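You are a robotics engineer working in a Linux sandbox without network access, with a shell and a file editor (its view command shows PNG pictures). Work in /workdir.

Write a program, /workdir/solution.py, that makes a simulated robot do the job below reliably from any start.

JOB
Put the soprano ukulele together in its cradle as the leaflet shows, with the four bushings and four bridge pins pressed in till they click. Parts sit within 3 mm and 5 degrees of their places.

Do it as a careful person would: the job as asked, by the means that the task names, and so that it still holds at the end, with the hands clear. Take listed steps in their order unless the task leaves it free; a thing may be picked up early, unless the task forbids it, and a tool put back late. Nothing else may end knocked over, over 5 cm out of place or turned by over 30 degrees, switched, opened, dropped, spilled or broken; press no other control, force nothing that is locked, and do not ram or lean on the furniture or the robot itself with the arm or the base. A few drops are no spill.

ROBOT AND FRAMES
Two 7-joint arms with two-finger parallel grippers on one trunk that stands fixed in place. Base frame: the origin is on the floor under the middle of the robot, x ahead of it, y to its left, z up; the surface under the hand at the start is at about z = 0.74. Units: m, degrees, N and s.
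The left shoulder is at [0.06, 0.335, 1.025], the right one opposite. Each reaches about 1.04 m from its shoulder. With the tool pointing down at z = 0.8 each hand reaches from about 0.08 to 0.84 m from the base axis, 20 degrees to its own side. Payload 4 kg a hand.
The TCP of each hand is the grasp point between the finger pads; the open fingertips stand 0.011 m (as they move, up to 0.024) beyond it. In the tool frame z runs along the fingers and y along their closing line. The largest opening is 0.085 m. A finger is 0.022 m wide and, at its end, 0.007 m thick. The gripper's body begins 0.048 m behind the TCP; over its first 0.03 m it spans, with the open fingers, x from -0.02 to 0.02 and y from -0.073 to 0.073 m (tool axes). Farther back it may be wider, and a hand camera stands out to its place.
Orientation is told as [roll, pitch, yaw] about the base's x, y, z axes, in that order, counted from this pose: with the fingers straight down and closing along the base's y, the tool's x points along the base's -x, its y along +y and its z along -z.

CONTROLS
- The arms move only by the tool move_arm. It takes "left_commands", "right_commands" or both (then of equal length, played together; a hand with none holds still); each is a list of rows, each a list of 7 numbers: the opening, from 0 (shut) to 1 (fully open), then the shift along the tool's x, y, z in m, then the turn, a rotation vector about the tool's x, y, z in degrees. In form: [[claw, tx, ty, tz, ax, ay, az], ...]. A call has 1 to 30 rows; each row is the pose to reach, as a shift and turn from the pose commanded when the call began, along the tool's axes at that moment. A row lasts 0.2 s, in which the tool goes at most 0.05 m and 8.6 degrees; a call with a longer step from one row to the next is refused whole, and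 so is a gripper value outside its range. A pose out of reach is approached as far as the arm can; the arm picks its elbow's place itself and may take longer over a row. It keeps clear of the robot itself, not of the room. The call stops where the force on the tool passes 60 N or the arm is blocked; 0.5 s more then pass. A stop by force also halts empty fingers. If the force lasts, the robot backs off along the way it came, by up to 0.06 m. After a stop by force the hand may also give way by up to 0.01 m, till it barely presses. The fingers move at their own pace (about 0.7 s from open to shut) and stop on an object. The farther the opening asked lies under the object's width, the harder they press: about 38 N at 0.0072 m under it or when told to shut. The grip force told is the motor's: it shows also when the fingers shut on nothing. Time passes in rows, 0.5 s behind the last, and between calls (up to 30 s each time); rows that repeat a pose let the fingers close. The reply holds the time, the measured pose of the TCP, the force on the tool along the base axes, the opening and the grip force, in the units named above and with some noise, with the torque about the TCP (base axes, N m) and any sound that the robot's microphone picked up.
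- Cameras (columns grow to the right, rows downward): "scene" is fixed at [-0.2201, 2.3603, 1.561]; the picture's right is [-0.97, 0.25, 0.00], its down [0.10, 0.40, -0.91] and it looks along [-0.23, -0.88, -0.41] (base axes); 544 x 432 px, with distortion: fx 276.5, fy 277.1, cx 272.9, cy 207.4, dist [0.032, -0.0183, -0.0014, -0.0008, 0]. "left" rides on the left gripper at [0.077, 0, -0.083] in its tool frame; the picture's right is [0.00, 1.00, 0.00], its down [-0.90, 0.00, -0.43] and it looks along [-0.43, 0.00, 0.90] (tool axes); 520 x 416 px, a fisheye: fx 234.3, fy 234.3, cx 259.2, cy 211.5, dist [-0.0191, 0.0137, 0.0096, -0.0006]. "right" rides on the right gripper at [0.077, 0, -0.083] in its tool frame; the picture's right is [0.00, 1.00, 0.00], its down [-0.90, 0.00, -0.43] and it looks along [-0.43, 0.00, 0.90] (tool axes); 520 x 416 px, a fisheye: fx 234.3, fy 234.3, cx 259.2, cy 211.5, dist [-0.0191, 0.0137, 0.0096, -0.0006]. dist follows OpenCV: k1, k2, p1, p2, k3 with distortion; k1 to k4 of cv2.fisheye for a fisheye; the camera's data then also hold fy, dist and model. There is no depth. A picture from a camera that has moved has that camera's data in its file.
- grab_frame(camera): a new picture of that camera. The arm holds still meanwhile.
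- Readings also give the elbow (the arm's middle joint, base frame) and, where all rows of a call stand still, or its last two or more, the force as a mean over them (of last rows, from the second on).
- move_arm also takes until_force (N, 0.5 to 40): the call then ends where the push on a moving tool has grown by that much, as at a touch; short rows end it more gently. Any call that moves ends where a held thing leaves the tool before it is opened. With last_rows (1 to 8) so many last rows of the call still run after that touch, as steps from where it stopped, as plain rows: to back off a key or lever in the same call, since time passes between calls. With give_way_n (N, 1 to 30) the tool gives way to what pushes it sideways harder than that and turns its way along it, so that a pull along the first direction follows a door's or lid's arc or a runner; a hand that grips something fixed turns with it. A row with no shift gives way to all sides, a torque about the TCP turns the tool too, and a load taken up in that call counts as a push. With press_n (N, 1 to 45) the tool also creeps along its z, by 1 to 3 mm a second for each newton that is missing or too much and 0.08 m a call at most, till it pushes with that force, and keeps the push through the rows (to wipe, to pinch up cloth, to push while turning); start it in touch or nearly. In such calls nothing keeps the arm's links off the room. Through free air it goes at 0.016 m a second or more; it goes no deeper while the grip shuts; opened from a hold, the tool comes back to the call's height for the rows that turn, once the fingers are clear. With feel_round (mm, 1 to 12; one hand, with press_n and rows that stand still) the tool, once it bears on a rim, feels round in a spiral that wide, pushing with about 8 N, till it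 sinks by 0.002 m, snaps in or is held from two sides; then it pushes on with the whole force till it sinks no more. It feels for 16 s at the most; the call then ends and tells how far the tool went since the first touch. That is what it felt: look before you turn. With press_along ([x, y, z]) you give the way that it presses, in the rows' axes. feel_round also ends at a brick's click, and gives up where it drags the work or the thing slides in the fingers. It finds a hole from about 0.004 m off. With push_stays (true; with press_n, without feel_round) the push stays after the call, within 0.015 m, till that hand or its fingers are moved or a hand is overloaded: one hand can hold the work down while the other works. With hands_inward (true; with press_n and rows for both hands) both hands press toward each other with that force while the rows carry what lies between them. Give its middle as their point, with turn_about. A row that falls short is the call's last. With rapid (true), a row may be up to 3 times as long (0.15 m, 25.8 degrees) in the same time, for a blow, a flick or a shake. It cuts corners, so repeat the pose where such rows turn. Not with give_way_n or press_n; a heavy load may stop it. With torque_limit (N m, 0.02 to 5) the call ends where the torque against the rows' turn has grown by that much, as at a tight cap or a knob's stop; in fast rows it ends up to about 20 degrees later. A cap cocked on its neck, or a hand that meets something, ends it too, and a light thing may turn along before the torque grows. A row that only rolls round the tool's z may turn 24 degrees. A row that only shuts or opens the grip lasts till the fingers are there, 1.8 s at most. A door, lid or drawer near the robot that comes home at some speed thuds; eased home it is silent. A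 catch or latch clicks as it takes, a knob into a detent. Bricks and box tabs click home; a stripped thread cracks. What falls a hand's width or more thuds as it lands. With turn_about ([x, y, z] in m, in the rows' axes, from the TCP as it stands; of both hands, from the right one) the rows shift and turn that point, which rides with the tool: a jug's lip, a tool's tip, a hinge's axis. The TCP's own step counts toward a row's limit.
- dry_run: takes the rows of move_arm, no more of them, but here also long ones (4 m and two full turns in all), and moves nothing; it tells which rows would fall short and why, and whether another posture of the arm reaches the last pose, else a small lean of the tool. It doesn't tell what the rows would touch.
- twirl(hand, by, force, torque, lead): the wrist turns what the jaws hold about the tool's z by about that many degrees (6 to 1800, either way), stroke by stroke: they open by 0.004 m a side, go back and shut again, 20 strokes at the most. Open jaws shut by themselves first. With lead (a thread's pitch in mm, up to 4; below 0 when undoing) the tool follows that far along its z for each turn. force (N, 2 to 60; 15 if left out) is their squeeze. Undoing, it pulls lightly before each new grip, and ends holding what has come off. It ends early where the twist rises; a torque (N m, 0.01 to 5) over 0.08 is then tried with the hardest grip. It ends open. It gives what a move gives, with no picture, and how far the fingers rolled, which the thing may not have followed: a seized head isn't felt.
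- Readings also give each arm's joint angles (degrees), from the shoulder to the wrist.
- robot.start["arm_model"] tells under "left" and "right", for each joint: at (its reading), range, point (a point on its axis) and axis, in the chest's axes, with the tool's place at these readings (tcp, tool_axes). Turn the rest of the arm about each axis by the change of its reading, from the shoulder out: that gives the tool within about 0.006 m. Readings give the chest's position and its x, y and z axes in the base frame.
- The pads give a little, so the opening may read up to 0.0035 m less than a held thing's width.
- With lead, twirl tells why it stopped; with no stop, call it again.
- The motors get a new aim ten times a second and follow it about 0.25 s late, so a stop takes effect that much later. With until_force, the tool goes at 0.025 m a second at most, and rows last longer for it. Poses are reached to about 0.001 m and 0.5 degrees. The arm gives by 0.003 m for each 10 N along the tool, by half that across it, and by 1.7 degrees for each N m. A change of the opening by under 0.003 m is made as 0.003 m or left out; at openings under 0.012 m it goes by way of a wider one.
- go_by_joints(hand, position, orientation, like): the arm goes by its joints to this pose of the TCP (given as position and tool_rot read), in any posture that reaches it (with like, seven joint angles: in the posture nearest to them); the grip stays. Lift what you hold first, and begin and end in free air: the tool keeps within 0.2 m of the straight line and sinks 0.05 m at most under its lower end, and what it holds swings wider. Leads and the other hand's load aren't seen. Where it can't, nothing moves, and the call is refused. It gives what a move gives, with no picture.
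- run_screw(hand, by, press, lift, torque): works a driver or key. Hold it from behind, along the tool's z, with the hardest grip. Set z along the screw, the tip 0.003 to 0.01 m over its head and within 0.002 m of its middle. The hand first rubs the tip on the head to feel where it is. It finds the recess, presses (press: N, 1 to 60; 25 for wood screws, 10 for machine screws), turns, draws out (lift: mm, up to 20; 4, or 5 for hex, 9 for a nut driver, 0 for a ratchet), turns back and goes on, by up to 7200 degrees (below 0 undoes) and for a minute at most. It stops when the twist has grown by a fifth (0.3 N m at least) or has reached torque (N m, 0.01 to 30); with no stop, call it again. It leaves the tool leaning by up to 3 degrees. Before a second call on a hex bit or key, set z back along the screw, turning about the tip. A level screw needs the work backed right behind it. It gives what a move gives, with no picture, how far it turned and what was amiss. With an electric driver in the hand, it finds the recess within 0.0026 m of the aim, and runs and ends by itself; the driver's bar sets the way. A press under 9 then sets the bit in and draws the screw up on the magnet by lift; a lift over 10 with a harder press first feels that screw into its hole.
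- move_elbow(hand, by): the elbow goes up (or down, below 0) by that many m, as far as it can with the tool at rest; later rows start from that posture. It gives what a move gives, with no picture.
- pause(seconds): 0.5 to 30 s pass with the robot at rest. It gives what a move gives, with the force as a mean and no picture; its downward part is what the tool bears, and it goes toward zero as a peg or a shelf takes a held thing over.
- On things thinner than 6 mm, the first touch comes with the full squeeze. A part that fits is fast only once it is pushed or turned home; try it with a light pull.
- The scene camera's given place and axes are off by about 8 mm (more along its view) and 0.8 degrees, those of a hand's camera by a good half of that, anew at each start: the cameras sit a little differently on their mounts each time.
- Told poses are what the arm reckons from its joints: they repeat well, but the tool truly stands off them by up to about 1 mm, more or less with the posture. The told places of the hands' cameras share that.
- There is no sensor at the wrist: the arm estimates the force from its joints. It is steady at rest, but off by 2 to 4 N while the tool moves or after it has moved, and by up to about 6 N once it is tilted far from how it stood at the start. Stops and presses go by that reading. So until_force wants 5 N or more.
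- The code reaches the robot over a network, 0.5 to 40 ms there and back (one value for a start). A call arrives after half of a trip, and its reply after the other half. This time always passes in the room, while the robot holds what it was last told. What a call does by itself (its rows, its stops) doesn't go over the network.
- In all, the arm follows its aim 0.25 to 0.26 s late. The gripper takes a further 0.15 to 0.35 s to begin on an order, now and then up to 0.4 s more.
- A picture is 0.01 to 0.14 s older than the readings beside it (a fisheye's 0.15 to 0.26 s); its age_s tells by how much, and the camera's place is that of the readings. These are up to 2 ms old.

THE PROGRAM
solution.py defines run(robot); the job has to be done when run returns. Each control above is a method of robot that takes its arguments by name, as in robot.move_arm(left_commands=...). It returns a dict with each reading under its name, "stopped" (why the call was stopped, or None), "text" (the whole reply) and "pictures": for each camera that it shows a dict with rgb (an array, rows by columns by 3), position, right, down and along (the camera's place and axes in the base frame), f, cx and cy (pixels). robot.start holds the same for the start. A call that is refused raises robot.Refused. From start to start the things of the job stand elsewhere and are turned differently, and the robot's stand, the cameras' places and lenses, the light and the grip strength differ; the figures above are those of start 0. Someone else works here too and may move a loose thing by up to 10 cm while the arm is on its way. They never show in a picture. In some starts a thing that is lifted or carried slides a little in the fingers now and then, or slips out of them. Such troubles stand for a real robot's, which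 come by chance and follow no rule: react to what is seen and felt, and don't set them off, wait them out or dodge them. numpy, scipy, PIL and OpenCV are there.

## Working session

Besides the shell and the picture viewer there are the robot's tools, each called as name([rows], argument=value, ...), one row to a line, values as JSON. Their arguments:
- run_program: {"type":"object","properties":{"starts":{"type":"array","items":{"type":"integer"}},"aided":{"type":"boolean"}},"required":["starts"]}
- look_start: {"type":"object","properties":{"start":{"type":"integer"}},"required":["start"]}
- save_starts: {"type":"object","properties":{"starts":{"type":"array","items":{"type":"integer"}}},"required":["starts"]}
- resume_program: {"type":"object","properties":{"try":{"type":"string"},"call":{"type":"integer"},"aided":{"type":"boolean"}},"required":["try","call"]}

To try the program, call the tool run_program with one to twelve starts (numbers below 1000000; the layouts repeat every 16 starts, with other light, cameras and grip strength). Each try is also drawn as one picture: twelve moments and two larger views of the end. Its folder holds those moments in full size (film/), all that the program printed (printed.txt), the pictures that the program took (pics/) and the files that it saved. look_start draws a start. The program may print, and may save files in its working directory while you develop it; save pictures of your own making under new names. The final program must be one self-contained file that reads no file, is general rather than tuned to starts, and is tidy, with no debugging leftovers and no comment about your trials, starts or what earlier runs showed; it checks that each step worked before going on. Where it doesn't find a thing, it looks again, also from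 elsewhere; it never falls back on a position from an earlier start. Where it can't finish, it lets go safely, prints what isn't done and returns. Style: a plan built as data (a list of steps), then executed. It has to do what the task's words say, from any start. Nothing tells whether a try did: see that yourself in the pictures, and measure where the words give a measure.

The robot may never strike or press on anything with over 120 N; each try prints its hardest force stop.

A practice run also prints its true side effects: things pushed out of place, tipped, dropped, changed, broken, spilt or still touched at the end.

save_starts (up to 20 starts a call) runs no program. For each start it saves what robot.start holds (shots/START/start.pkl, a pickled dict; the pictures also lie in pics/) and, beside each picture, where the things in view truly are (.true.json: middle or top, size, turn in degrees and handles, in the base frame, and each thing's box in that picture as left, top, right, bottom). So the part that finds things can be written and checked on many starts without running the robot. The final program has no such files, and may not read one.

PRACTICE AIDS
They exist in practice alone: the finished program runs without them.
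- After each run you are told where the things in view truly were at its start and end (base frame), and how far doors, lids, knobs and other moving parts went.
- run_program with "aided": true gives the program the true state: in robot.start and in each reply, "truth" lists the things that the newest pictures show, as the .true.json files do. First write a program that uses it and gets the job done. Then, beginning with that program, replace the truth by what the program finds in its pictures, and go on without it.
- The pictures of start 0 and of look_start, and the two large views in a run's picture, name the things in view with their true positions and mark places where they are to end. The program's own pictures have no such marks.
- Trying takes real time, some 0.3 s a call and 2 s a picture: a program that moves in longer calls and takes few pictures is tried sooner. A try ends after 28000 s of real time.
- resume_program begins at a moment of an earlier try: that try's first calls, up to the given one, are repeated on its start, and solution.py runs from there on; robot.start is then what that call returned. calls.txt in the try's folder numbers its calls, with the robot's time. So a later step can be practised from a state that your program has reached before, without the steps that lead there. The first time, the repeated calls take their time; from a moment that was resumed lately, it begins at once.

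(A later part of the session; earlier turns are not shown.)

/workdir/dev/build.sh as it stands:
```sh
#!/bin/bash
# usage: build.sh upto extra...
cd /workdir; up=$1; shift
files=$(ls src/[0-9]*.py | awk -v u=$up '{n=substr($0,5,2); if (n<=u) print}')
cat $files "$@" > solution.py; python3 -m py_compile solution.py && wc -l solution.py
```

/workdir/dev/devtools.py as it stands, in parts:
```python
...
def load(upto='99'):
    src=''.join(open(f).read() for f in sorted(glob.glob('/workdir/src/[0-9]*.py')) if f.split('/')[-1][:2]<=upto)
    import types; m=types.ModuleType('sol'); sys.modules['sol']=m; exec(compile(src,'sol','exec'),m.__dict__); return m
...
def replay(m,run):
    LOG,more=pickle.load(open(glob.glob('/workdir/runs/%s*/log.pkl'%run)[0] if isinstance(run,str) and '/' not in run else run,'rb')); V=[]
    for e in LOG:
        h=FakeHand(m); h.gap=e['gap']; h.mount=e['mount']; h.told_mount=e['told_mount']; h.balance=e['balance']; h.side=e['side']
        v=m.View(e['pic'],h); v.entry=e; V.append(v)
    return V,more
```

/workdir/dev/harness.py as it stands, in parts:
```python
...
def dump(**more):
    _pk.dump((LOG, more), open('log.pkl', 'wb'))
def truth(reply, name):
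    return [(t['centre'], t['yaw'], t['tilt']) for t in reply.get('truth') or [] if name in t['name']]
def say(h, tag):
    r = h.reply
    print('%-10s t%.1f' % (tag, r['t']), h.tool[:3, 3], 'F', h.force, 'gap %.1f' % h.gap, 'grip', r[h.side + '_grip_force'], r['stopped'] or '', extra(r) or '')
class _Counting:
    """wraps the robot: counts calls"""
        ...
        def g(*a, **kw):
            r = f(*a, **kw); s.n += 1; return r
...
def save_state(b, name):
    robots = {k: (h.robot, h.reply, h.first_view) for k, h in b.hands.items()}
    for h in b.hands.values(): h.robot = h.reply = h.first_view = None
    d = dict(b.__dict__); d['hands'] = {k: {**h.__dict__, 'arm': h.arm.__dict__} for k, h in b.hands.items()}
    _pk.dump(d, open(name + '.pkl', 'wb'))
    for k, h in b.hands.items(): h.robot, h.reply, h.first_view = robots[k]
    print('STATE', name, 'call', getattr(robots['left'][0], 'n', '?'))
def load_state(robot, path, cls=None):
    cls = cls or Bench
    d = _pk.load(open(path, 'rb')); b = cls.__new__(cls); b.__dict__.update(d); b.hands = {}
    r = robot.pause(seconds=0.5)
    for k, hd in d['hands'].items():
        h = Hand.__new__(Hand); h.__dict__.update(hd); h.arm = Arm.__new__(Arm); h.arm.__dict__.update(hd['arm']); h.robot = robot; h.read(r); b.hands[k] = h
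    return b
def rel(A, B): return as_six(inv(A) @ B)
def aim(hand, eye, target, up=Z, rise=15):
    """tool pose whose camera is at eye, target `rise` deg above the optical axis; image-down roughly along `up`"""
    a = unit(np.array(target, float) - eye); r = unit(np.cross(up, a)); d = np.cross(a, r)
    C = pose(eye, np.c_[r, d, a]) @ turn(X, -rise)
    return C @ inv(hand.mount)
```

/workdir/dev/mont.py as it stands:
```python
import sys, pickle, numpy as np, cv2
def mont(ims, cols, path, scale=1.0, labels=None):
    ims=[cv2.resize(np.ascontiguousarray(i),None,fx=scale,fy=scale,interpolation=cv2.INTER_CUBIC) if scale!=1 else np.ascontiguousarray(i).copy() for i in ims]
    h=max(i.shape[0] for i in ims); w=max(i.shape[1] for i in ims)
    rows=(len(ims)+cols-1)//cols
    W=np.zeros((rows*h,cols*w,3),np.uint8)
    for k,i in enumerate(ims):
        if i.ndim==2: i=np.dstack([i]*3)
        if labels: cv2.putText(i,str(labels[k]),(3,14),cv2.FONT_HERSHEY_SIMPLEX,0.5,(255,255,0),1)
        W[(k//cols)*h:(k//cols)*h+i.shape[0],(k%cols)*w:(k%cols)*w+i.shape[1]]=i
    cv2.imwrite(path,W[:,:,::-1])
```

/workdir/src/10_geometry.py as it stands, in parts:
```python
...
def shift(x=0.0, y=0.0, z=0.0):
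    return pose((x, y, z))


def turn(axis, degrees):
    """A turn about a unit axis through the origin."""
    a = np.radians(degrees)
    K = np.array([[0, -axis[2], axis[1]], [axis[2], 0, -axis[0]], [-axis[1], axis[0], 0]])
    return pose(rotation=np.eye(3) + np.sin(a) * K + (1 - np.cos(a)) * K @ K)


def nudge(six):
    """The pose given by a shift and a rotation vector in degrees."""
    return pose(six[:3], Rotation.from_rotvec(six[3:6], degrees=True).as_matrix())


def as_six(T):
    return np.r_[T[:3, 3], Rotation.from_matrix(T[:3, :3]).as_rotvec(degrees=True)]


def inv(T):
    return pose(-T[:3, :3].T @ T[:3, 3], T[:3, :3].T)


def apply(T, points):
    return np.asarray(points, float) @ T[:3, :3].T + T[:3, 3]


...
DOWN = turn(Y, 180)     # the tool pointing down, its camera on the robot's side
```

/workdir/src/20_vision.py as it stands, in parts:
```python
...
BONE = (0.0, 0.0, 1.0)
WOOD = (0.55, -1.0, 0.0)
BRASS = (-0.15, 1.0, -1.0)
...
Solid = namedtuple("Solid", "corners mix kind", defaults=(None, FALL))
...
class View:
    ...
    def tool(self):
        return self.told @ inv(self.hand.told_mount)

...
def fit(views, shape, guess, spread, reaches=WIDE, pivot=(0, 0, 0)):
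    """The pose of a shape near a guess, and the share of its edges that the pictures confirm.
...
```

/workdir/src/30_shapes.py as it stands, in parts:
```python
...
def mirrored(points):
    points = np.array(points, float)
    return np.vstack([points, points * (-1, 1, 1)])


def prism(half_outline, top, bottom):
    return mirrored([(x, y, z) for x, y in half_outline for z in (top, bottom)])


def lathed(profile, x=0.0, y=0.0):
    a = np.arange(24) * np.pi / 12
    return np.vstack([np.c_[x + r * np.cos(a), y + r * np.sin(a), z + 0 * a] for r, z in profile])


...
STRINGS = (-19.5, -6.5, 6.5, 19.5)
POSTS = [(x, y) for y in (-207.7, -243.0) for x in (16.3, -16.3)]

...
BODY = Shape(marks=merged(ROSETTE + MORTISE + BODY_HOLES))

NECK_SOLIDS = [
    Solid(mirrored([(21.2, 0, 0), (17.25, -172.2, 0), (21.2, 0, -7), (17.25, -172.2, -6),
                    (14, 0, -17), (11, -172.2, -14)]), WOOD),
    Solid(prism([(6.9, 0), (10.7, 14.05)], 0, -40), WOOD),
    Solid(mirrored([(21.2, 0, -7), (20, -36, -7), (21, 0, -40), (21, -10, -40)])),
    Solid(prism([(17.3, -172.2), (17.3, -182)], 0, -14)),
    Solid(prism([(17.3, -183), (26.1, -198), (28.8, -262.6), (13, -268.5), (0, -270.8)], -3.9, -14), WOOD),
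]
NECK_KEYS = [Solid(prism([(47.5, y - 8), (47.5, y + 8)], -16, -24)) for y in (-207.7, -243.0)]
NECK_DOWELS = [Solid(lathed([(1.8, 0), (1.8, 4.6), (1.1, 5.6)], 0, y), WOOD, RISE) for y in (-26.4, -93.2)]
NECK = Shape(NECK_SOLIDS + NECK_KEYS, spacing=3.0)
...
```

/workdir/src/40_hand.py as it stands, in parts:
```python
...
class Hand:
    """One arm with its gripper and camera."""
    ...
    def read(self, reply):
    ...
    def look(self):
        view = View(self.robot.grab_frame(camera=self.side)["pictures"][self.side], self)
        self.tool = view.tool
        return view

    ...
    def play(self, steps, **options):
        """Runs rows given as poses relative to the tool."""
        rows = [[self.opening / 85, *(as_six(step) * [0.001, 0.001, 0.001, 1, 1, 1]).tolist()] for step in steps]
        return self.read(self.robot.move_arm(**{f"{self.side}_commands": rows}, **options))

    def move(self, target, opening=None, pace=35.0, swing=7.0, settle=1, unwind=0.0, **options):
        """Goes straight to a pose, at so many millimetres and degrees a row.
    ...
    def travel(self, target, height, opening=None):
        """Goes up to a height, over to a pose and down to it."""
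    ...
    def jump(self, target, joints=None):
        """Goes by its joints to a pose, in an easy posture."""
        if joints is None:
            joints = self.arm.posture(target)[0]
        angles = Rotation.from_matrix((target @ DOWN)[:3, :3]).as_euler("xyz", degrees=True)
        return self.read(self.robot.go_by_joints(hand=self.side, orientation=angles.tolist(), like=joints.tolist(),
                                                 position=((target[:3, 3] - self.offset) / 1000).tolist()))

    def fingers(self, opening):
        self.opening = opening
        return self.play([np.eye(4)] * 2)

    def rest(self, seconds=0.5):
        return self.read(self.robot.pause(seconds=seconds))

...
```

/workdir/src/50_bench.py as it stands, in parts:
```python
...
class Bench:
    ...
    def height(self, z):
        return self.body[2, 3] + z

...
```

```bash
cd /workdir && python3 - <<'EOF'
s=open('src/30_shapes.py').read()
old=s[s.index("NECK_SOLIDS = ["):s.index("NECK_KEYS")]
new='''NECK_SOLIDS = [
    Solid(rounded([(0, 21.05, 17), (-171.8, 17.3, 13.5)]), WOOD),
    Solid(mirrored([(6.4, 0, 0), (10.6, 13.95, 0), (3.7, 0, -39), (7.6, 12.5, -39)]), WOOD),
    Solid(rounded([(0, 21.05, 39), (-10, 20.8, 39), (-38, 20.2, 17)])),
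    Solid(prism([(17.3, -171), (17.3, -184)], 0, -14)),
    Solid(prism([(17.3, -183), (25.75, -194.5), (28.6, -262.5), (13, -268.35), (0, -270.6)], -3.15, -13), WOOD),
]
'''
s=s.replace(old,new)
s=s.replace('''def lathed(''','''def rounded(sections):
    """A solid with a flat top through half ellipses, each given as (y, half width, depth)."""
    return mirrored([(width * np.cos(a), y, -depth * np.sin(a))
                     for y, width, depth in sections for a in np.radians(range(0, 91, 15))])


def lathed(''')
s=s.replace("(-26.4, -93.2)","(-26.0, -92.8)").replace("(-207.7, -243.0)","(-207.3, -242.6)")
open('src/30_shapes.py','w').write(s)
s=open('src/20_vision.py').read()
s=s.replace("WOOD = (0.55, -1.0, 0.0)","WOOD = (0.85, -1.0, 0.0)")
open('src/20_vision.py','w').write(s)
EOF
cat > dev/t.py <<'EOF'
import sys,time; sys.path.insert(0,'dev')
from devtools import *
m=load('50'); V,more=replay(m,'007'); B=more['body']
neck=B@m.shift(144.8,-108.1,-15.1)
for k in (8,9,10,11):
    f=m.fit([V[k]],m.NECK,neck,[3,3,3,3,8,3],pivot=(0,-95,-3)); print(k,m.as_six(m.inv(neck)@f.pose),f.score)
held=m.inv(V[11].tool)@neck
for k in (12,13):
    N=V[k].tool@held; f=m.fit([V[k]],m.NECK,N,[3,3,3,3,8,3],pivot=(0,-95,-3)); print(k,m.as_six(m.inv(N)@f.pose),f.score)
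EOF
python3 dev/t.py
cat > dev/e7.py <<'EOF'
def run(robot):
    robot = _Counting(robot); robot.n = 64
    b = load_state(robot, '/workdir/runs/007_start14/hover.pkl'); R, L = b.hands['right'], b.hands['left']
    try:
        L.travel(aim(L, apply(b.body, (0, 85, 130)), apply(b.body, (0, -70, 40)), up=-Z, rise=5), b.height(60)); L.rest()
        held = b.held @ shift(0, -95, -3) @ turn(Y, 5) @ shift(0, 95, 3)
        goal = b.body @ shift(0, -73.3, 0)
        def measure(tag):
            R.rest(); say(R, tag); vr = R.look(); vl = L.look()
            f = fit([vr], NECK, R.tool @ held, [2, 2, 2, 2, 3, 2], pivot=(0, -95, -3)); g = fit([vr], BODY, b.body, [1, 1, .5, 0, 0, .3])
            f2 = fit([vl], NECK, f.pose, [2, 1, 2, .3, 3, .3]); g2 = fit([vl], BODY, b.body, [1, 1, .5, 0, 0, .3])
            print('   R neck', rel(b.body, f.pose), '%.2f' % f.score, 'body', rel(b.body, g.pose)[[0, 1, 2, 5]], '%.2f' % g.score, 'inhand', rel(R.tool @ held, f.pose))
            print('   L neck', rel(b.body, f2.pose), '%.2f' % f2.score, 'body', rel(b.body, g2.pose)[[0, 1, 2, 5]], '%.2f' % g2.score, truth(R.reply, 'neck'))
            return inv(R.tool) @ f.pose
        held = measure('start')
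        R.move(shift(z=43) @ goal @ inv(held), pace=3, swing=2); measure('hover')
        save_state(b, 'h2')
        for z in (30, 15, 8, 4, 2, 0, -2):
            R.move(shift(z=z) @ goal @ inv(held), pace=2, until_force=10); say(R, 'z%d' % z); measure('  at')
        R.fingers(60); say(R, 'open'); measure('open')
        R.move(R.tool @ shift(z=-50)); vr = R.look(); L.look()
        f = fit([vr], NECK, goal, [2, 2, 2, 2, 3, 2]); print(rel(b.body, f.pose), f.score, truth(R.reply, 'neck'))
        save_state(b, 'neck')
    finally:
        dump(body=b.body)
EOF
dev/build.sh 50 dev/harness.py dev/e7.py
```

```text
8 [ 0.05  0.15  1.42  0.18  0.29 -0.01] 1.0
9 [-0.16 -0.56  0.84  0.36 -0.87  0.04] 0.9796572337528633
10 [ 0.46 -1.5   1.67  0.15 -0.68 -0.05] 0.9546024773102547
11 [ 0.16 -1.01  0.97  0.25 -0.73 -0.05] 0.9260961827119497
12 [ 0.18 -1.    0.91  0.3  -0.55 -0.05] 0.923077990144683
13 [ 0.22 -1.17  1.23  0.49 -0.43 -0.06] 0.879330040079341
815 solution.py
```

resume_program(try="007_start14", call=64, aided=true)

```text
start 14: the program ran to its end; ended at 126 s after 46 calls; force stops 0; side effects: none; picture: runs/009_start14/film.png
truly, at the start (base frame, m): ukulele neck middle [0.778, -0.125, 0.779], turned -90.0 degrees; fretboard middle [0.785, 0.171, 0.765], turned -90.0 degrees; bone nut middle [0.775, -0.315, 0.766], turned -90.0 degrees; bridge middle [0.77, 0.35, 0.765], turned -90.0 degrees; bone saddle middle [0.61, 0.31, 0.766], turned -90.0 degrees; bridge pin middle [0.541, 0.429, 0.743], turned -96.0 degrees; bridge pin middle [0.526, 0.309, 0.743], turned 159.0 degrees; tuner bushing middle [0.58, -0.28, 0.764], turned -90.0 degrees; tuner bushing middle [0.61, -0.325, 0.764], turned -90.0 degrees; tuner bushing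 middle [0.64, -0.28, 0.764], turned -90.0 degrees; tuner bushing middle [0.67, -0.325, 0.764], turned -90.0 degrees; soprano ukulele body middle [0.633, 0.155, 0.784], turned -90.0 degrees; ukulele workboard middle [0.685, 0.02, 0.767], turned -90.0 degrees
truly, at the end (base frame, m): ukulele neck middle [0.633, -0.09, 0.794], turned -90.0 degrees; fretboard middle [0.785, 0.171, 0.765], turned -90.0 degrees; bone nut middle [0.775, -0.315, 0.766], turned -90.0 degrees; bridge middle [0.77, 0.35, 0.765], turned -90.0 degrees; soprano ukulele body middle [0.633, 0.155, 0.784], turned -90.0 degrees; ukulele workboard middle [0.685, 0.02, 0.767], turned -90.0 degrees; ukulele leaflet middle [0.958, 0.097, 0.873], turned -91.0 degrees; packing board middle [0.575, 0.02, 0.441], turned -90.0 degrees
-0.06] 0.86 body [-1.1   4.06  0.54 -0.12] 0.68 inhand [ 0.07 -0.05  0.29  0.17  0.5  -0.04]
   L neck [  0.76 -72.77   7.62  -0.     0.52   0.06] 0.71 body [ 0.37  1.24 -0.42 -0.12] 0.90 [([0.633, -0.089, 0.802], -90.0, 1)]
z4         t113.7 [632.42 -57.54 819.45] F [ 1.1  1.9 -2.7] gap 38.0 grip 32.7  
  at       t114.7 [632.52 -57.54 819.15] F [ 0.8  1.3 -2.3] gap 38.0 grip 32.7  
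   R neck [  0.09 -73.39   4.05   0.02   0.27  -0.09] 0.87 body [-0.69  1.41  0.18 -0.1 ] 0.73 inhand [ 0.06 -0.05  0.35  0.23  0.01 -0.06]
   L neck [  0.56 -73.35   3.23  -0.24   1.68  -0.07] 0.74 body [ 0.27  1.24 -0.38 -0.12] 0.91 [([0.633, -0.09, 0.798], -90.0, 1)]
z2         t116.0 [632.62 -57.64 817.95] F [ 0.   1.4 -1.1] gap 38.0 grip 32.5  
  at       t117.0 [632.52 -57.64 817.65] F [ 0.2  1.4 -1.1] gap 38.0 grip 32.5  
   R neck [  0.   -73.01   2.13   0.25  -3.15  -0.1 ] 0.88 body [-0.43  0.88  0.13 -0.06] 0.73 inhand [-0.09  0.07  0.1   0.37 -2.94 -0.07]
   L neck [  0.52 -73.03   1.72  -0.14   0.68  -0.09] 0.73 body [ 0.32  1.21 -0.44 -0.01] 0.95 [([0.633, -0.09, 0.796], -90.0, 1)]
z0         t118.3 [632.22 -58.14 815.55] F [ 3.6  1.2 -1.7] gap 38.0 grip 32.7  
  at       t119.4 [632.12 -57.94 815.55] F [ 3.8  1.1 -1.4] gap 38.0 grip 33.0  
   R neck [ -0.33 -73.23   0.43   0.58  -4.43  -0.17] 0.89 body [-0.29 -0.16  0.28 -0.05] 1.00 inhand [-0.18  0.25  0.23  0.54 -4.43 -0.07]
   L neck [  0.15 -72.95   0.36   0.21  -2.59  -0.08] 0.71 body [ 0.35  0.85 -0.34 -0.22] 0.94 [([0.633, -0.09, 0.794], -90.0, 1)]
z-2        t120.7 [632.12 -57.84 815.55] F [2.2 0.2 2.2] gap 38.0 grip 32.6  
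  at       t121.7 [632.22 -57.84 815.55] F [2.5 0.6 2.2] gap 38.0 grip 32.8  
   R neck [ -0.33 -73.21   0.52   0.6   -4.18  -0.15] 0.91 body [-0.34 -0.18  0.28 -0.04] 1.00 inhand [-0.17  0.11  0.33  0.57 -4.23 -0.07]
   L neck [  0.31 -72.84   0.35   0.21  -1.7   -0.18] 0.73 body [ 0.34  0.94 -0.34 -0.24] 0.94 [([0.633, -0.09, 0.794], -90.0, 1)]
open       t123.6 [632.22 -57.74 815.45] F [ 3.2  1.1 -1.1] gap 60.0 grip 0.0  
open       t124.6 [632.22 -57.84 815.55] F [ 3.3  1.2 -1.1] gap 60.0 grip 0.0  
   R neck [ -0.83 -73.21   0.64   0.56  -4.8   -0.12] 0.90 body [-0.29 -0.15  0.24 -0.02] 1.00 inhand [-0.68  0.11  0.37  0.54 -4.9  -0.05]
   L neck [ -0.13 -72.94   0.12   0.22  -1.76  -0.19] 0.80 body [ 0.38  0.93 -0.37 -0.16] 0.95 [([0.633, -0.09, 0.794], -90.0, 0)]
[ -0.78 -73.13   0.65   0.68  -5.27  -0.08] 0.886267810423152 [([0.633, -0.09, 0.794], -90.0, 0)]
STATE neck call 110
```

```bash
cd /workdir && head -24 runs/009_start14/printed.txt; cat > dev/t.py <<'EOF'
import sys,time; sys.path.insert(0,'dev')
from devtools import *
m=load('50'); V,more=replay(m,'009')
mont([(255*(v.rgb/255)**0.7).astype(np.uint8) for v in (V[2],V[3],V[8],V[9],V[-2],V[-1])],3,'v/a.png',1.0)
EOF
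python3 dev/t.py
```

```text
start      t100.2 [633.62 -58.44 858.75] F [ 1.6  2.3 -1. ] gap 38.0 grip 32.8  
   R neck [  0.41 -74.03  44.47   0.52   4.41  -0.02] 0.93 body [-0.16 -0.21 -0.06 -0.02] 0.74 inhand [ 0.04 -0.99  1.63  0.72 -0.7  -0.08]
   L neck [  0.91 -72.91  43.38   0.1    5.1   -0.11] 0.94 body [ 0.35  0.75 -0.37 -0.05] 0.91 [([0.632, -0.091, 0.838], -90.0, 5)]
hover      t102.7 [632.42 -58.04 858.75] F [ 3.4  1.  -3.6] gap 38.0 grip 33.3  
   R neck [  0.13 -73.63  43.16  -0.16   0.43  -0.09] 0.87 body [ 0.02 -0.24 -0.05  0.  ] 0.72 inhand [ 0.02  0.    0.01  0.04  0.42 -0.  ]
   L neck [  0.46 -72.03  42.06  -0.61   0.46  -0.14] 0.94 body [ 0.33  0.72 -0.41 -0.1 ] 0.90 [([0.633, -0.09, 0.838], -90.0, 1)]
STATE h2 call 75
z30        t105.1 [632.12 -57.14 845.05] F [ 0.8  1.6 -0.9] gap 38.0 grip 32.6  
  at       t106.1 [632.22 -57.04 845.45] F [ 0.9  1.6 -1.1] gap 38.0 grip 32.3  
   R neck [  0.14 -72.5   29.68  -0.08   0.14  -0.09] 0.88 body [ 0.02  0.06 -0.06  0.03] 0.69 inhand [ 0.03 -0.01  0.02  0.09  0.13 -0.02]
   L neck [  0.5  -72.25  29.17  -0.43   0.75  -0.17] 0.79 body [ 0.34  0.79 -0.32 -0.06] 0.90 [([0.633, -0.089, 0.824], -90.0, 1)]
z15        t108.6 [632.02 -58.04 830.45] F [ 2.1  0.8 -1.4] gap 38.0 grip 32.7  
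  at       t109.6 [632.02 -58.14 830.45] F [ 2.1  1.  -1.3] gap 38.0 grip 32.8  
   R neck [  0.   -73.92  15.72   0.32   0.48  -0.05] 0.86 body [-0.09  0.29  0.1  -0.07] 0.50 inhand [ 0.07 -0.01  0.19  0.13  0.62 -0.03]
   L neck [  0.73 -74.14  15.39  -0.32   6.16  -0.21] 0.71 body [ 0.36  1.18 -0.35 -0.03] 0.90 [([0.633, -0.091, 0.809], -90.0, 1)]
z8         t111.4 [632.62 -57.04 822.65] F [ 1.4  1.2 -0.7] gap 38.0 grip 32.7  
  at       t112.4 [632.82 -57.04 823.05] F [ 1.3  1.  -0.8] gap 38.0 grip 33.0  
   R neck [  0.54 -72.82   8.29   0.32   0.35  -0.06] 0.86 body [-1.1   4.06  0.54 -0.12] 0.68 inhand [ 0.07 -0.05  0.29  0.17  0.5  -0.04]
   L neck [  0.76 -72.77   7.62  -0.     0.52   0.06] 0.71 body [ 0.37  1.24 -0.42 -0.12] 0.90 [([0.633, -0.089, 0.802], -90.0, 1)]
z4         t113.7 [632.42 -57.54 819.45] F [ 1.1  1.9 -2.7] gap 38.0 grip 32.7  
  at       t114.7 [632.52 -57.54 819.15] F [ 0.8  1.3 -2.3] gap 38.0 grip 32.7  
   R neck [  0.09 -73.39   4.05   0.02   0.27  -0.09] 0.87 body [-0.69  1.41  0.18 -0.1 ] 0.73 inhand [ 0.06 -0.05  0.35  0.23  0.01 -0.06]
   L neck [  0.56 -73.35   3.23  -0.24   1.68  -0.07] 0.74 body [ 0.27  1.24 -0.38 -0.12] 0.91 [([0.633, -0.09, 0.798], -90.0, 1)]
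z2         t116.0 [632.62 -57.64 817.95] F [ 0.   1.4 -1.1] gap 38.0 grip 32.5  
```

View /workdir/v/a.png

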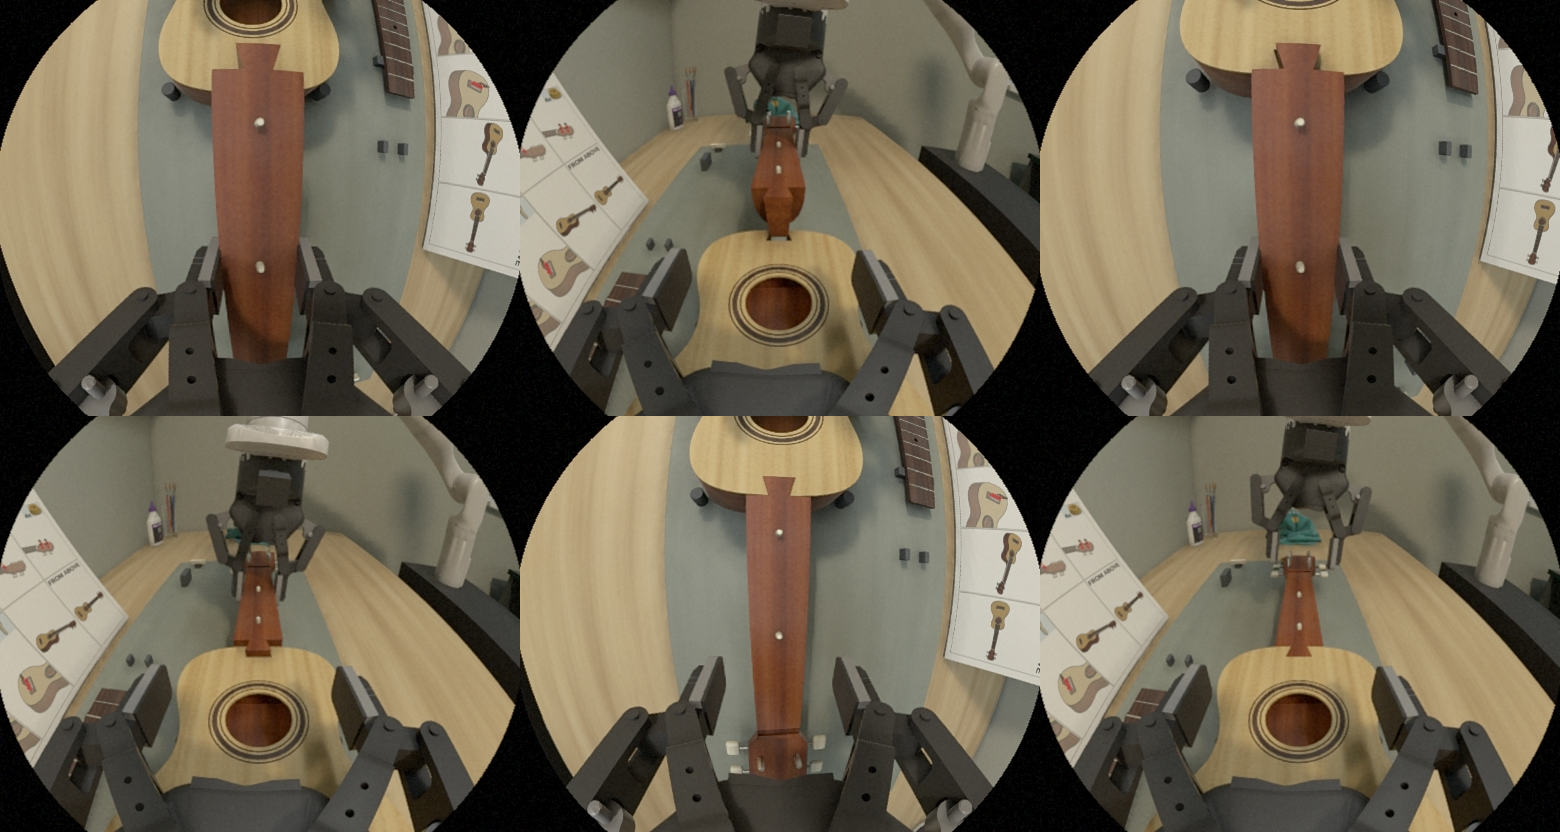

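```bash
cd /workdir && cat > dev/e7.py <<'EOF'
def run(robot):
    R = Hand(robot, 'right')
    R.move(shift(600, -200, 900) @ turn(Z, -90) @ DOWN); R.rest(2)
    R.jump(shift(600, -200, 880) @ turn(Z, -90) @ DOWN); cmd = shift(600, -200, 880) @ turn(Z, -90) @ DOWN
    print('jump', (R.tool - cmd)[:3, 3], rel(cmd, R.tool)[3:])
    def go(d, n=1, **o):
        nonlocal cmd
        T = shift(*d) @ cmd; w = rel(cmd, T)
        R.play([nudge(w * k / n) for k in range(1, n + 1)], **o); cmd = T; a = (R.tool - cmd)[:3, 3]
        R.rest(0.5); b_ = (R.tool - cmd)[:3, 3]; R.rest(2); print(d, a, b_, (R.tool - cmd)[:3, 3], rel(cmd, R.tool)[3:], R.force, R.joints)
    for k in range(5): go((0, 0, -2))
    for k in range(3): go((0, 0, -13), 6, until_force=10)
    for d in (0.3, 0.3, 0.3, -0.3, -0.3, -0.3, -1, 1): go((0, d, 0))
    for d in (0.3, 0.3, -0.3, -0.3, -1, 1): go((d, 0, 0))
    go((0, 0, 30), 3); go((0, 0, -30), 3); go((50, 0, 0), 3); go((0, 0, -5)); go((0, 50, 0), 3); go((0, 0, -5)); go((0, 0, -5)); go((0, 0, 0))
EOF
dev/build.sh 50 dev/harness.py dev/e7.py
```

```text
805 solution.py
```

run_program(starts=[14])

```text
start 14: the program ran to its end; ended at 139 s after 93 calls; force stops 0; side effects: none; picture: runs/010_start14/film.png
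truly, at the start (base frame, m): ukulele neck middle [0.778, -0.125, 0.779], turned -90.0 degrees; fretboard middle [0.785, 0.171, 0.765], turned -90.0 degrees; bone nut middle [0.775, -0.315, 0.766], turned -90.0 degrees; bridge middle [0.77, 0.35, 0.765], turned -90.0 degrees; bone saddle middle [0.61, 0.31, 0.766], turned -90.0 degrees; bridge pin middle [0.541, 0.429, 0.743], turned -96.0 degrees; bridge pin middle [0.526, 0.309, 0.743], turned 159.0 degrees; tuner bushing middle [0.58, -0.28, 0.764], turned -90.0 degrees; tuner bushing middle [0.61, -0.325, 0.764], turned -90.0 degrees; tuner bushing middle [0.64, -0.28, 0.764], turned -90.0 degrees; tuner bushing middle [0.67, -0.325, 0.764], turned -90.0 degrees; soprano ukulele body middle [0.633, 0.155, 0.784], turned -90.0 degrees; ukulele workboard middle [0.685, 0.02, 0.767], turned -90.0 degrees
truly, at the end (base frame, m): ukulele neck middle [0.778, -0.125, 0.779], turned -90.0 degrees; fretboard middle [0.785, 0.171, 0.765], turned -90.0 degrees; bone nut middle [0.775, -0.315, 0.766], turned -90.0 degrees; bridge middle [0.77, 0.35, 0.765], turned -90.0 degrees; bone saddle middle [0.61, 0.31, 0.766], turned -90.0 degrees; tuner bushing middle [0.58, -0.28, 0.764], turned -90.0 degrees; tuner bushing middle [0.61, -0.325, 0.764], turned -90.0 degrees; tuner bushing middle [0.64, -0.28, 0.764], turned -90.0 degrees; tuner bushing middle [0.67, -0.325, 0.764], turned -90.0 degrees; ukulele workboard middle [0.685, 0.02, 0.767], turned -90.0 degrees; soprano ukulele body middle [0.633, 0.155, 0.784], turned -90.0 degrees; ukulele leaflet middle [0.958, 0.097, 0.873], turned -91.0 degrees; packing board middle [0.575, 0.02, 0.441], turned -90.0 degrees
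2.3 -0.6  0.2] [ -4.1  50.1 -33.4  79.2  29.5  59.3  55.1]
(0, -0.3, 0) [ 0.3 -0.2  0.1] [ 0.3 -0.1  0.2] [0.3 0.  0.1] [-0.2  0.  -0.1] [1.5 0.8 0. ] [ -4.2  50.  -33.4  79.2  29.5  59.3  55.2]
(0, -0.3, 0) [0.3 0.3 0.2] [0.3 0.2 0.1] [0.3 0.2 0.1] [-0.2  0.  -0.1] [ 1.5  0.9 -0.1] [ -4.2  50.  -33.4  79.2  29.5  59.3  55.2]
(0, -1, 0) [0.4 0.1 0.1] [0.4 0.2 0.2] [0.4 0.2 0.2] [-0.2  0.  -0.1] [ 0.7  1.2 -1.7] [ -4.3  50.  -33.4  79.2  29.5  59.3  55.3]
(0, 1, 0) [0.3 0.4 0.2] [0.3 0.3 0.1] [0.3 0.3 0.2] [-0.2  0.  -0.1] [ 0.6 -0.5 -0.6] [ -4.2  50.  -33.4  79.2  29.5  59.3  55.2]
(0.3, 0, 0) [0.  0.3 0.2] [0.  0.3 0.2] [0.  0.3 0.2] [-0.2  0.  -0.1] [ 0.7 -0.6 -0.6] [ -4.2  50.  -33.4  79.2  29.5  59.3  55.2]
(0.3, 0, 0) [-0.3  0.3  0.2] [-0.3  0.3  0.2] [-0.3  0.3  0.2] [-0.2  0.  -0.1] [ 0.6 -0.5 -0.6] [ -4.2  50.  -33.4  79.2  29.5  59.3  55.2]
(-0.3, 0, 0) [0.  0.3 0.2] [0.  0.3 0.2] [0.  0.3 0.2] [-0.2  0.  -0.1] [ 0.7 -0.6 -0.6] [ -4.2  50.  -33.4  79.2  29.5  59.3  55.2]
(-0.3, 0, 0) [0.3 0.3 0.2] [0.3 0.3 0.2] [0.3 0.3 0.2] [-0.2  0.  -0. ] [ 0.7 -0.6 -0.5] [ -4.2  50.  -33.4  79.2  29.5  59.3  55.2]
(-1, 0, 0) [0.6 0.1 0.3] [0.5 0.1 0.1] [0.6 0.1 0.2] [-0.2  0.  -0. ] [ 1.6  1.5 -1.9] [ -4.2  49.9 -33.4  79.4  29.5  59.2  55.2]
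(1, 0, 0) [0.6 0.1 0.4] [0.4 0.2 0. ] [0.4 0.2 0.1] [-0.2  0.  -0.1] [ 1.7 -0.1 -0.5] [ -4.2  50.  -33.4  79.2  29.5  59.3  55.2]
(0, 0, 30) [0.  0.1 0.1] [ 0.   0.3 -0.4] [ 0.   0.3 -0.4] [-0.2  0.  -0.1] [ 2.1  1.7 -0.3] [ -4.5  47.8 -34.3  77.6  28.1  62.9  56.3]
(0, 0, -30) [-0.1  0.7 -0.3] [-0.1  0.5 -0.1] [-0.1  0.5 -0.1] [-0.2  0.  -0.1] [ 0.4  2.1 -1.3] [ -4.   49.9 -33.2  79.3  29.3  59.2  55.3]
(50, 0, 0) [-0.2 -0.3 -0.9] [-0.5 -0.4 -0.1] [-0.5 -0.4 -0.1] [-0.1  0.  -0. ] [ 0.6 -0.3 -0.3] [ -2.4  55.4 -32.5  66.5  29.   65.7  59.7]
(0, 0, -5) [-0.1  0.  -0.6] [ 0.   0.  -0.1] [-0.1  0.  -0.2] [-0.1  0.  -0. ] [ 2.2  0.5 -0.2] [ -2.3  55.8 -32.3  66.7  29.2  65.2  59.6]
(0, 50, 0) [ 0.1  0.2 -0.2] [-0.1  0.2  0.1] [-0.2  0.2  0. ] [-0.1  0.  -0. ] [ 0.2 -0.3  1.5] [  3.2  57.2 -31.7  63.1  28.7  66.9  56.2]
(0, 0, -5) [ 0.2  0.2 -0.4] [0.2 0.2 0.1] [0.2 0.2 0. ] [-0.1  0.  -0. ] [ 0.8 -1.3  0.1] [  3.3  57.5 -31.6  63.2  28.9  66.3  56.1]
(0, 0, -5) [-0.7  0.3 -0.1] [ 0.2  0.2 -0.2] [ 0.3  0.2 -0.1] [-0.1  0.  -0. ] [ 2.   0.7 -0.5] [  3.3  57.9 -31.4  63.4  29.   65.8  56. ]
(0, 0, 0) [ 0.3  0.2 -0.1] [ 0.2  0.2 -0.1] [ 0.2  0.2 -0.1] [-0.1  0.  -0. ] [ 2.3  0.5 -0.5] [  3.3  57.9 -31.4  63.4  29.   65.8  56. ]
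```

```bash
cd /workdir && cat runs/010_start14/printed.txt
```

```text
jump [ 0.2  0.3 -0.4] [-0.1 -0.1 -0.1]
(0, 0, -2) [ 0.3  0.4 -0.2] [0.4 0.5 0. ] [0.4 0.5 0. ] [-0.2  0.  -0.1] [ 2.5  0.9 -0.3] [ -4.8  46.8 -35.3  76.3  27.7  65.3  56.7]
(0, 0, -2) [ 0.4  0.3 -0.5] [ 0.4  0.3 -0.2] [ 0.4  0.3 -0.2] [-0.2  0.  -0.1] [ 2.2  0.2 -0.3] [ -4.8  46.9 -35.2  76.4  27.8  65.   56.7]
(0, 0, -2) [ 0.2  0.4 -0.1] [0.2 0.4 0.1] [0.2 0.4 0.1] [-0.2  0.  -0.1] [2.3 0.8 1. ] [ -4.8  47.1 -35.1  76.6  27.9  64.8  56.6]
(0, 0, -2) [ 0.3  0.2 -0.5] [ 0.4  0.3 -0.3] [ 0.4  0.3 -0.4] [-0.2  0.  -0.1] [1.6 0.9 1.7] [ -4.7  47.2 -35.   76.7  27.9  64.5  56.5]
(0, 0, -2) [ 0.2  0.2 -0.3] [0.3 0.3 0. ] [0.3 0.3 0. ] [-0.2  0.  -0.1] [0.2 0.9 0.7] [ -4.7  47.3 -35.   76.9  28.   64.2  56.5]
(0, 0, -13) [0.2 0.2 0. ] [0.2 0.2 0.2] [0.2 0.2 0.1] [-0.2  0.  -0.1] [1.6 1.3 1.6] [ -4.6  48.2 -34.5  77.8  28.5  62.6  56. ]
(0, 0, -13) [0.1 0.1 0.2] [0.1 0.1 0.3] [0.1 0.1 0.3] [-0.2  0.  -0.1] [-0.2  0.3 -0.3] [ -4.4  49.1 -34.   78.5  29.   60.9  55.6]
(0, 0, -13) [ 0.2  0.1 -0.1] [ 0.2  0.  -0.1] [ 0.2  0.  -0.1] [-0.2  0.  -0.1] [ 0.7 -1.2  0.1] [ -4.2  50.  -33.4  79.2  29.5  59.3  55.2]
(0, 0.3, 0) [ 0.2 -0.3 -0.1] [ 0.2 -0.3 -0.1] [ 0.2 -0.3 -0.1] [-0.2  0.  -0.1] [ 0.8 -1.1  0.1] [ -4.2  50.  -33.4  79.2  29.5  59.3  55.2]
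(0, 0.3, 0) [ 0.2 -0.6 -0.1] [ 0.2 -0.6 -0.1] [ 0.2 -0.6 -0.1] [-0.2  0.  -0.1] [ 0.7 -1.1  0.1] [ -4.2  50.  -33.4  79.2  29.5  59.3  55.2]
(0, 0.3, 0) [0.2 0.4 0.2] [0.2 0.3 0.1] [0.2 0.3 0.1] [-0.2  0.  -0.1] [ 2.1 -0.5  0.2] [ -4.1  50.1 -33.4  79.2  29.5  59.3  55.1]
(0, -0.3, 0) [0.2 0.6 0.1] [0.2 0.6 0.1] [0.2 0.6 0.1] [-0.2  0.  -0.1] [ 2.3 -0.6  0.2] [ -4.1  50.1 -33.4  79.2  29.5  59.3  55.1]
(0, -0.3, 0) [ 0.3 -0.2  0.1] [ 0.3 -0.1  0.2] [0.3 0.  0.1] [-0.2  0.  -0.1] [1.5 0.8 0. ] [ -4.2  50.  -33.4  79.2  29.5  59.3  55.2]
(0, -0.3, 0) [0.3 0.3 0.2] [0.3 0.2 0.1] [0.3 0.2 0.1] [-0.2  0.  -0.1] [ 1.5  0.9 -0.1] [ -4.2  50.  -33.4  79.2  29.5  59.3  55.2]
(0, -1, 0) [0.4 0.1 0.1] [0.4 0.2 0.2] [0.4 0.2 0.2] [-0.2  0.  -0.1] [ 0.7  1.2 -1.7] [ -4.3  50.  -33.4  79.2  29.5  59.3  55.3]
(0, 1, 0) [0.3 0.4 0.2] [0.3 0.3 0.1] [0.3 0.3 0.2] [-0.2  0.  -0.1] [ 0.6 -0.5 -0.6] [ -4.2  50.  -33.4  79.2  29.5  59.3  55.2]
(0.3, 0, 0) [0.  0.3 0.2] [0.  0.3 0.2] [0.  0.3 0.2] [-0.2  0.  -0.1] [ 0.7 -0.6 -0.6] [ -4.2  50.  -33.4  79.2  29.5  59.3  55.2]
(0.3, 0, 0) [-0.3  0.3  0.2] [-0.3  0.3  0.2] [-0.3  0.3  0.2] [-0.2  0.  -0.1] [ 0.6 -0.5 -0.6] [ -4.2  50.  -33.4  79.2  29.5  59.3  55.2]
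(-0.3, 0, 0) [0.  0.3 0.2] [0.  0.3 0.2] [0.  0.3 0.2] [-0.2  0.  -0.1] [ 0.7 -0.6 -0.6] [ -4.2  50.  -33.4  79.2  29.5  59.3  55.2]
(-0.3, 0, 0) [0.3 0.3 0.2] [0.3 0.3 0.2] [0.3 0.3 0.2] [-0.2  0.  -0. ] [ 0.7 -0.6 -0.5] [ -4.2  50.  -33.4  79.2  29.5  59.3  55.2]
(-1, 0, 0) [0.6 0.1 0.3] [0.5 0.1 0.1] [0.6 0.1 0.2] [-0.2  0.  -0. ] [ 1.6  1.5 -1.9] [ -4.2  49.9 -33.4  79.4  29.5  59.2  55.2]
(1, 0, 0) [0.6 0.1 0.4] [0.4 0.2 0. ] [0.4 0.2 0.1] [-0.2  0.  -0.1] [ 1.7 -0.1 -0.5] [ -4.2  50.  -33.4  79.2  29.5  59.3  55.2]
(0, 0, 30) [0.  0.1 0.1] [ 0.   0.3 -0.4] [ 0.   0.3 -0.4] [-0.2  0.  -0.1] [ 2.1  1.7 -0.3] [ -4.5  47.8 -34.3  77.6  28.1  62.9  56.3]
(0, 0, -30) [-0.1  0.7 -0.3] [-0.1  0.5 -0.1] [-0.1  0.5 -0.1] [-0.2  0.  -0.1] [ 0.4  2.1 -1.3] [ -4.   49.9 -33.2  79.3  29.3  59.2  55.3]
(50, 0, 0) [-0.2 -0.3 -0.9] [-0.5 -0.4 -0.1] [-0.5 -0.4 -0.1] [-0.1  0.  -0. ] [ 0.6 -0.3 -0.3] [ -2.4  55.4 -32.5  66.5  29.   65.7  59.7]
(0, 0, -5) [-0.1  0.  -0.6] [ 0.   0.  -0.1] [-0.1  0.  -0.2] [-0.1  0.  -0. ] [ 2.2  0.5 -0.2] [ -2.3  55.8 -32.3  66.7  29.2  65.2  59.6]
(0, 50, 0) [ 0.1  0.2 -0.2] [-0.1  0.2  0.1] [-0.2  0.2  0. ] [-0.1  0.  -0. ] [ 0.2 -0.3  1.5] [  3.2  57.2 -31.7  63.1  28.7  66.9  56.2]
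(0, 0, -5) [ 0.2  0.2 -0.4] [0.2 0.2 0.1] [0.2 0.2 0. ] [-0.1  0.  -0. ] [ 0.8 -1.3  0.1] [  3.3  57.5 -31.6  63.2  28.9  66.3  56.1]
(0, 0, -5) [-0.7  0.3 -0.1] [ 0.2  0.2 -0.2] [ 0.3  0.2 -0.1] [-0.1  0.  -0. ] [ 2.   0.7 -0.5] [  3.3  57.9 -31.4  63.4  29.   65.8  56. ]
(0, 0, 0) [ 0.3  0.2 -0.1] [ 0.2  0.2 -0.1] [ 0.2  0.2 -0.1] [-0.1  0.  -0. ] [ 2.3  0.5 -0.5] [  3.3  57.9 -31.4  63.4  29.   65.8  56. ]
```

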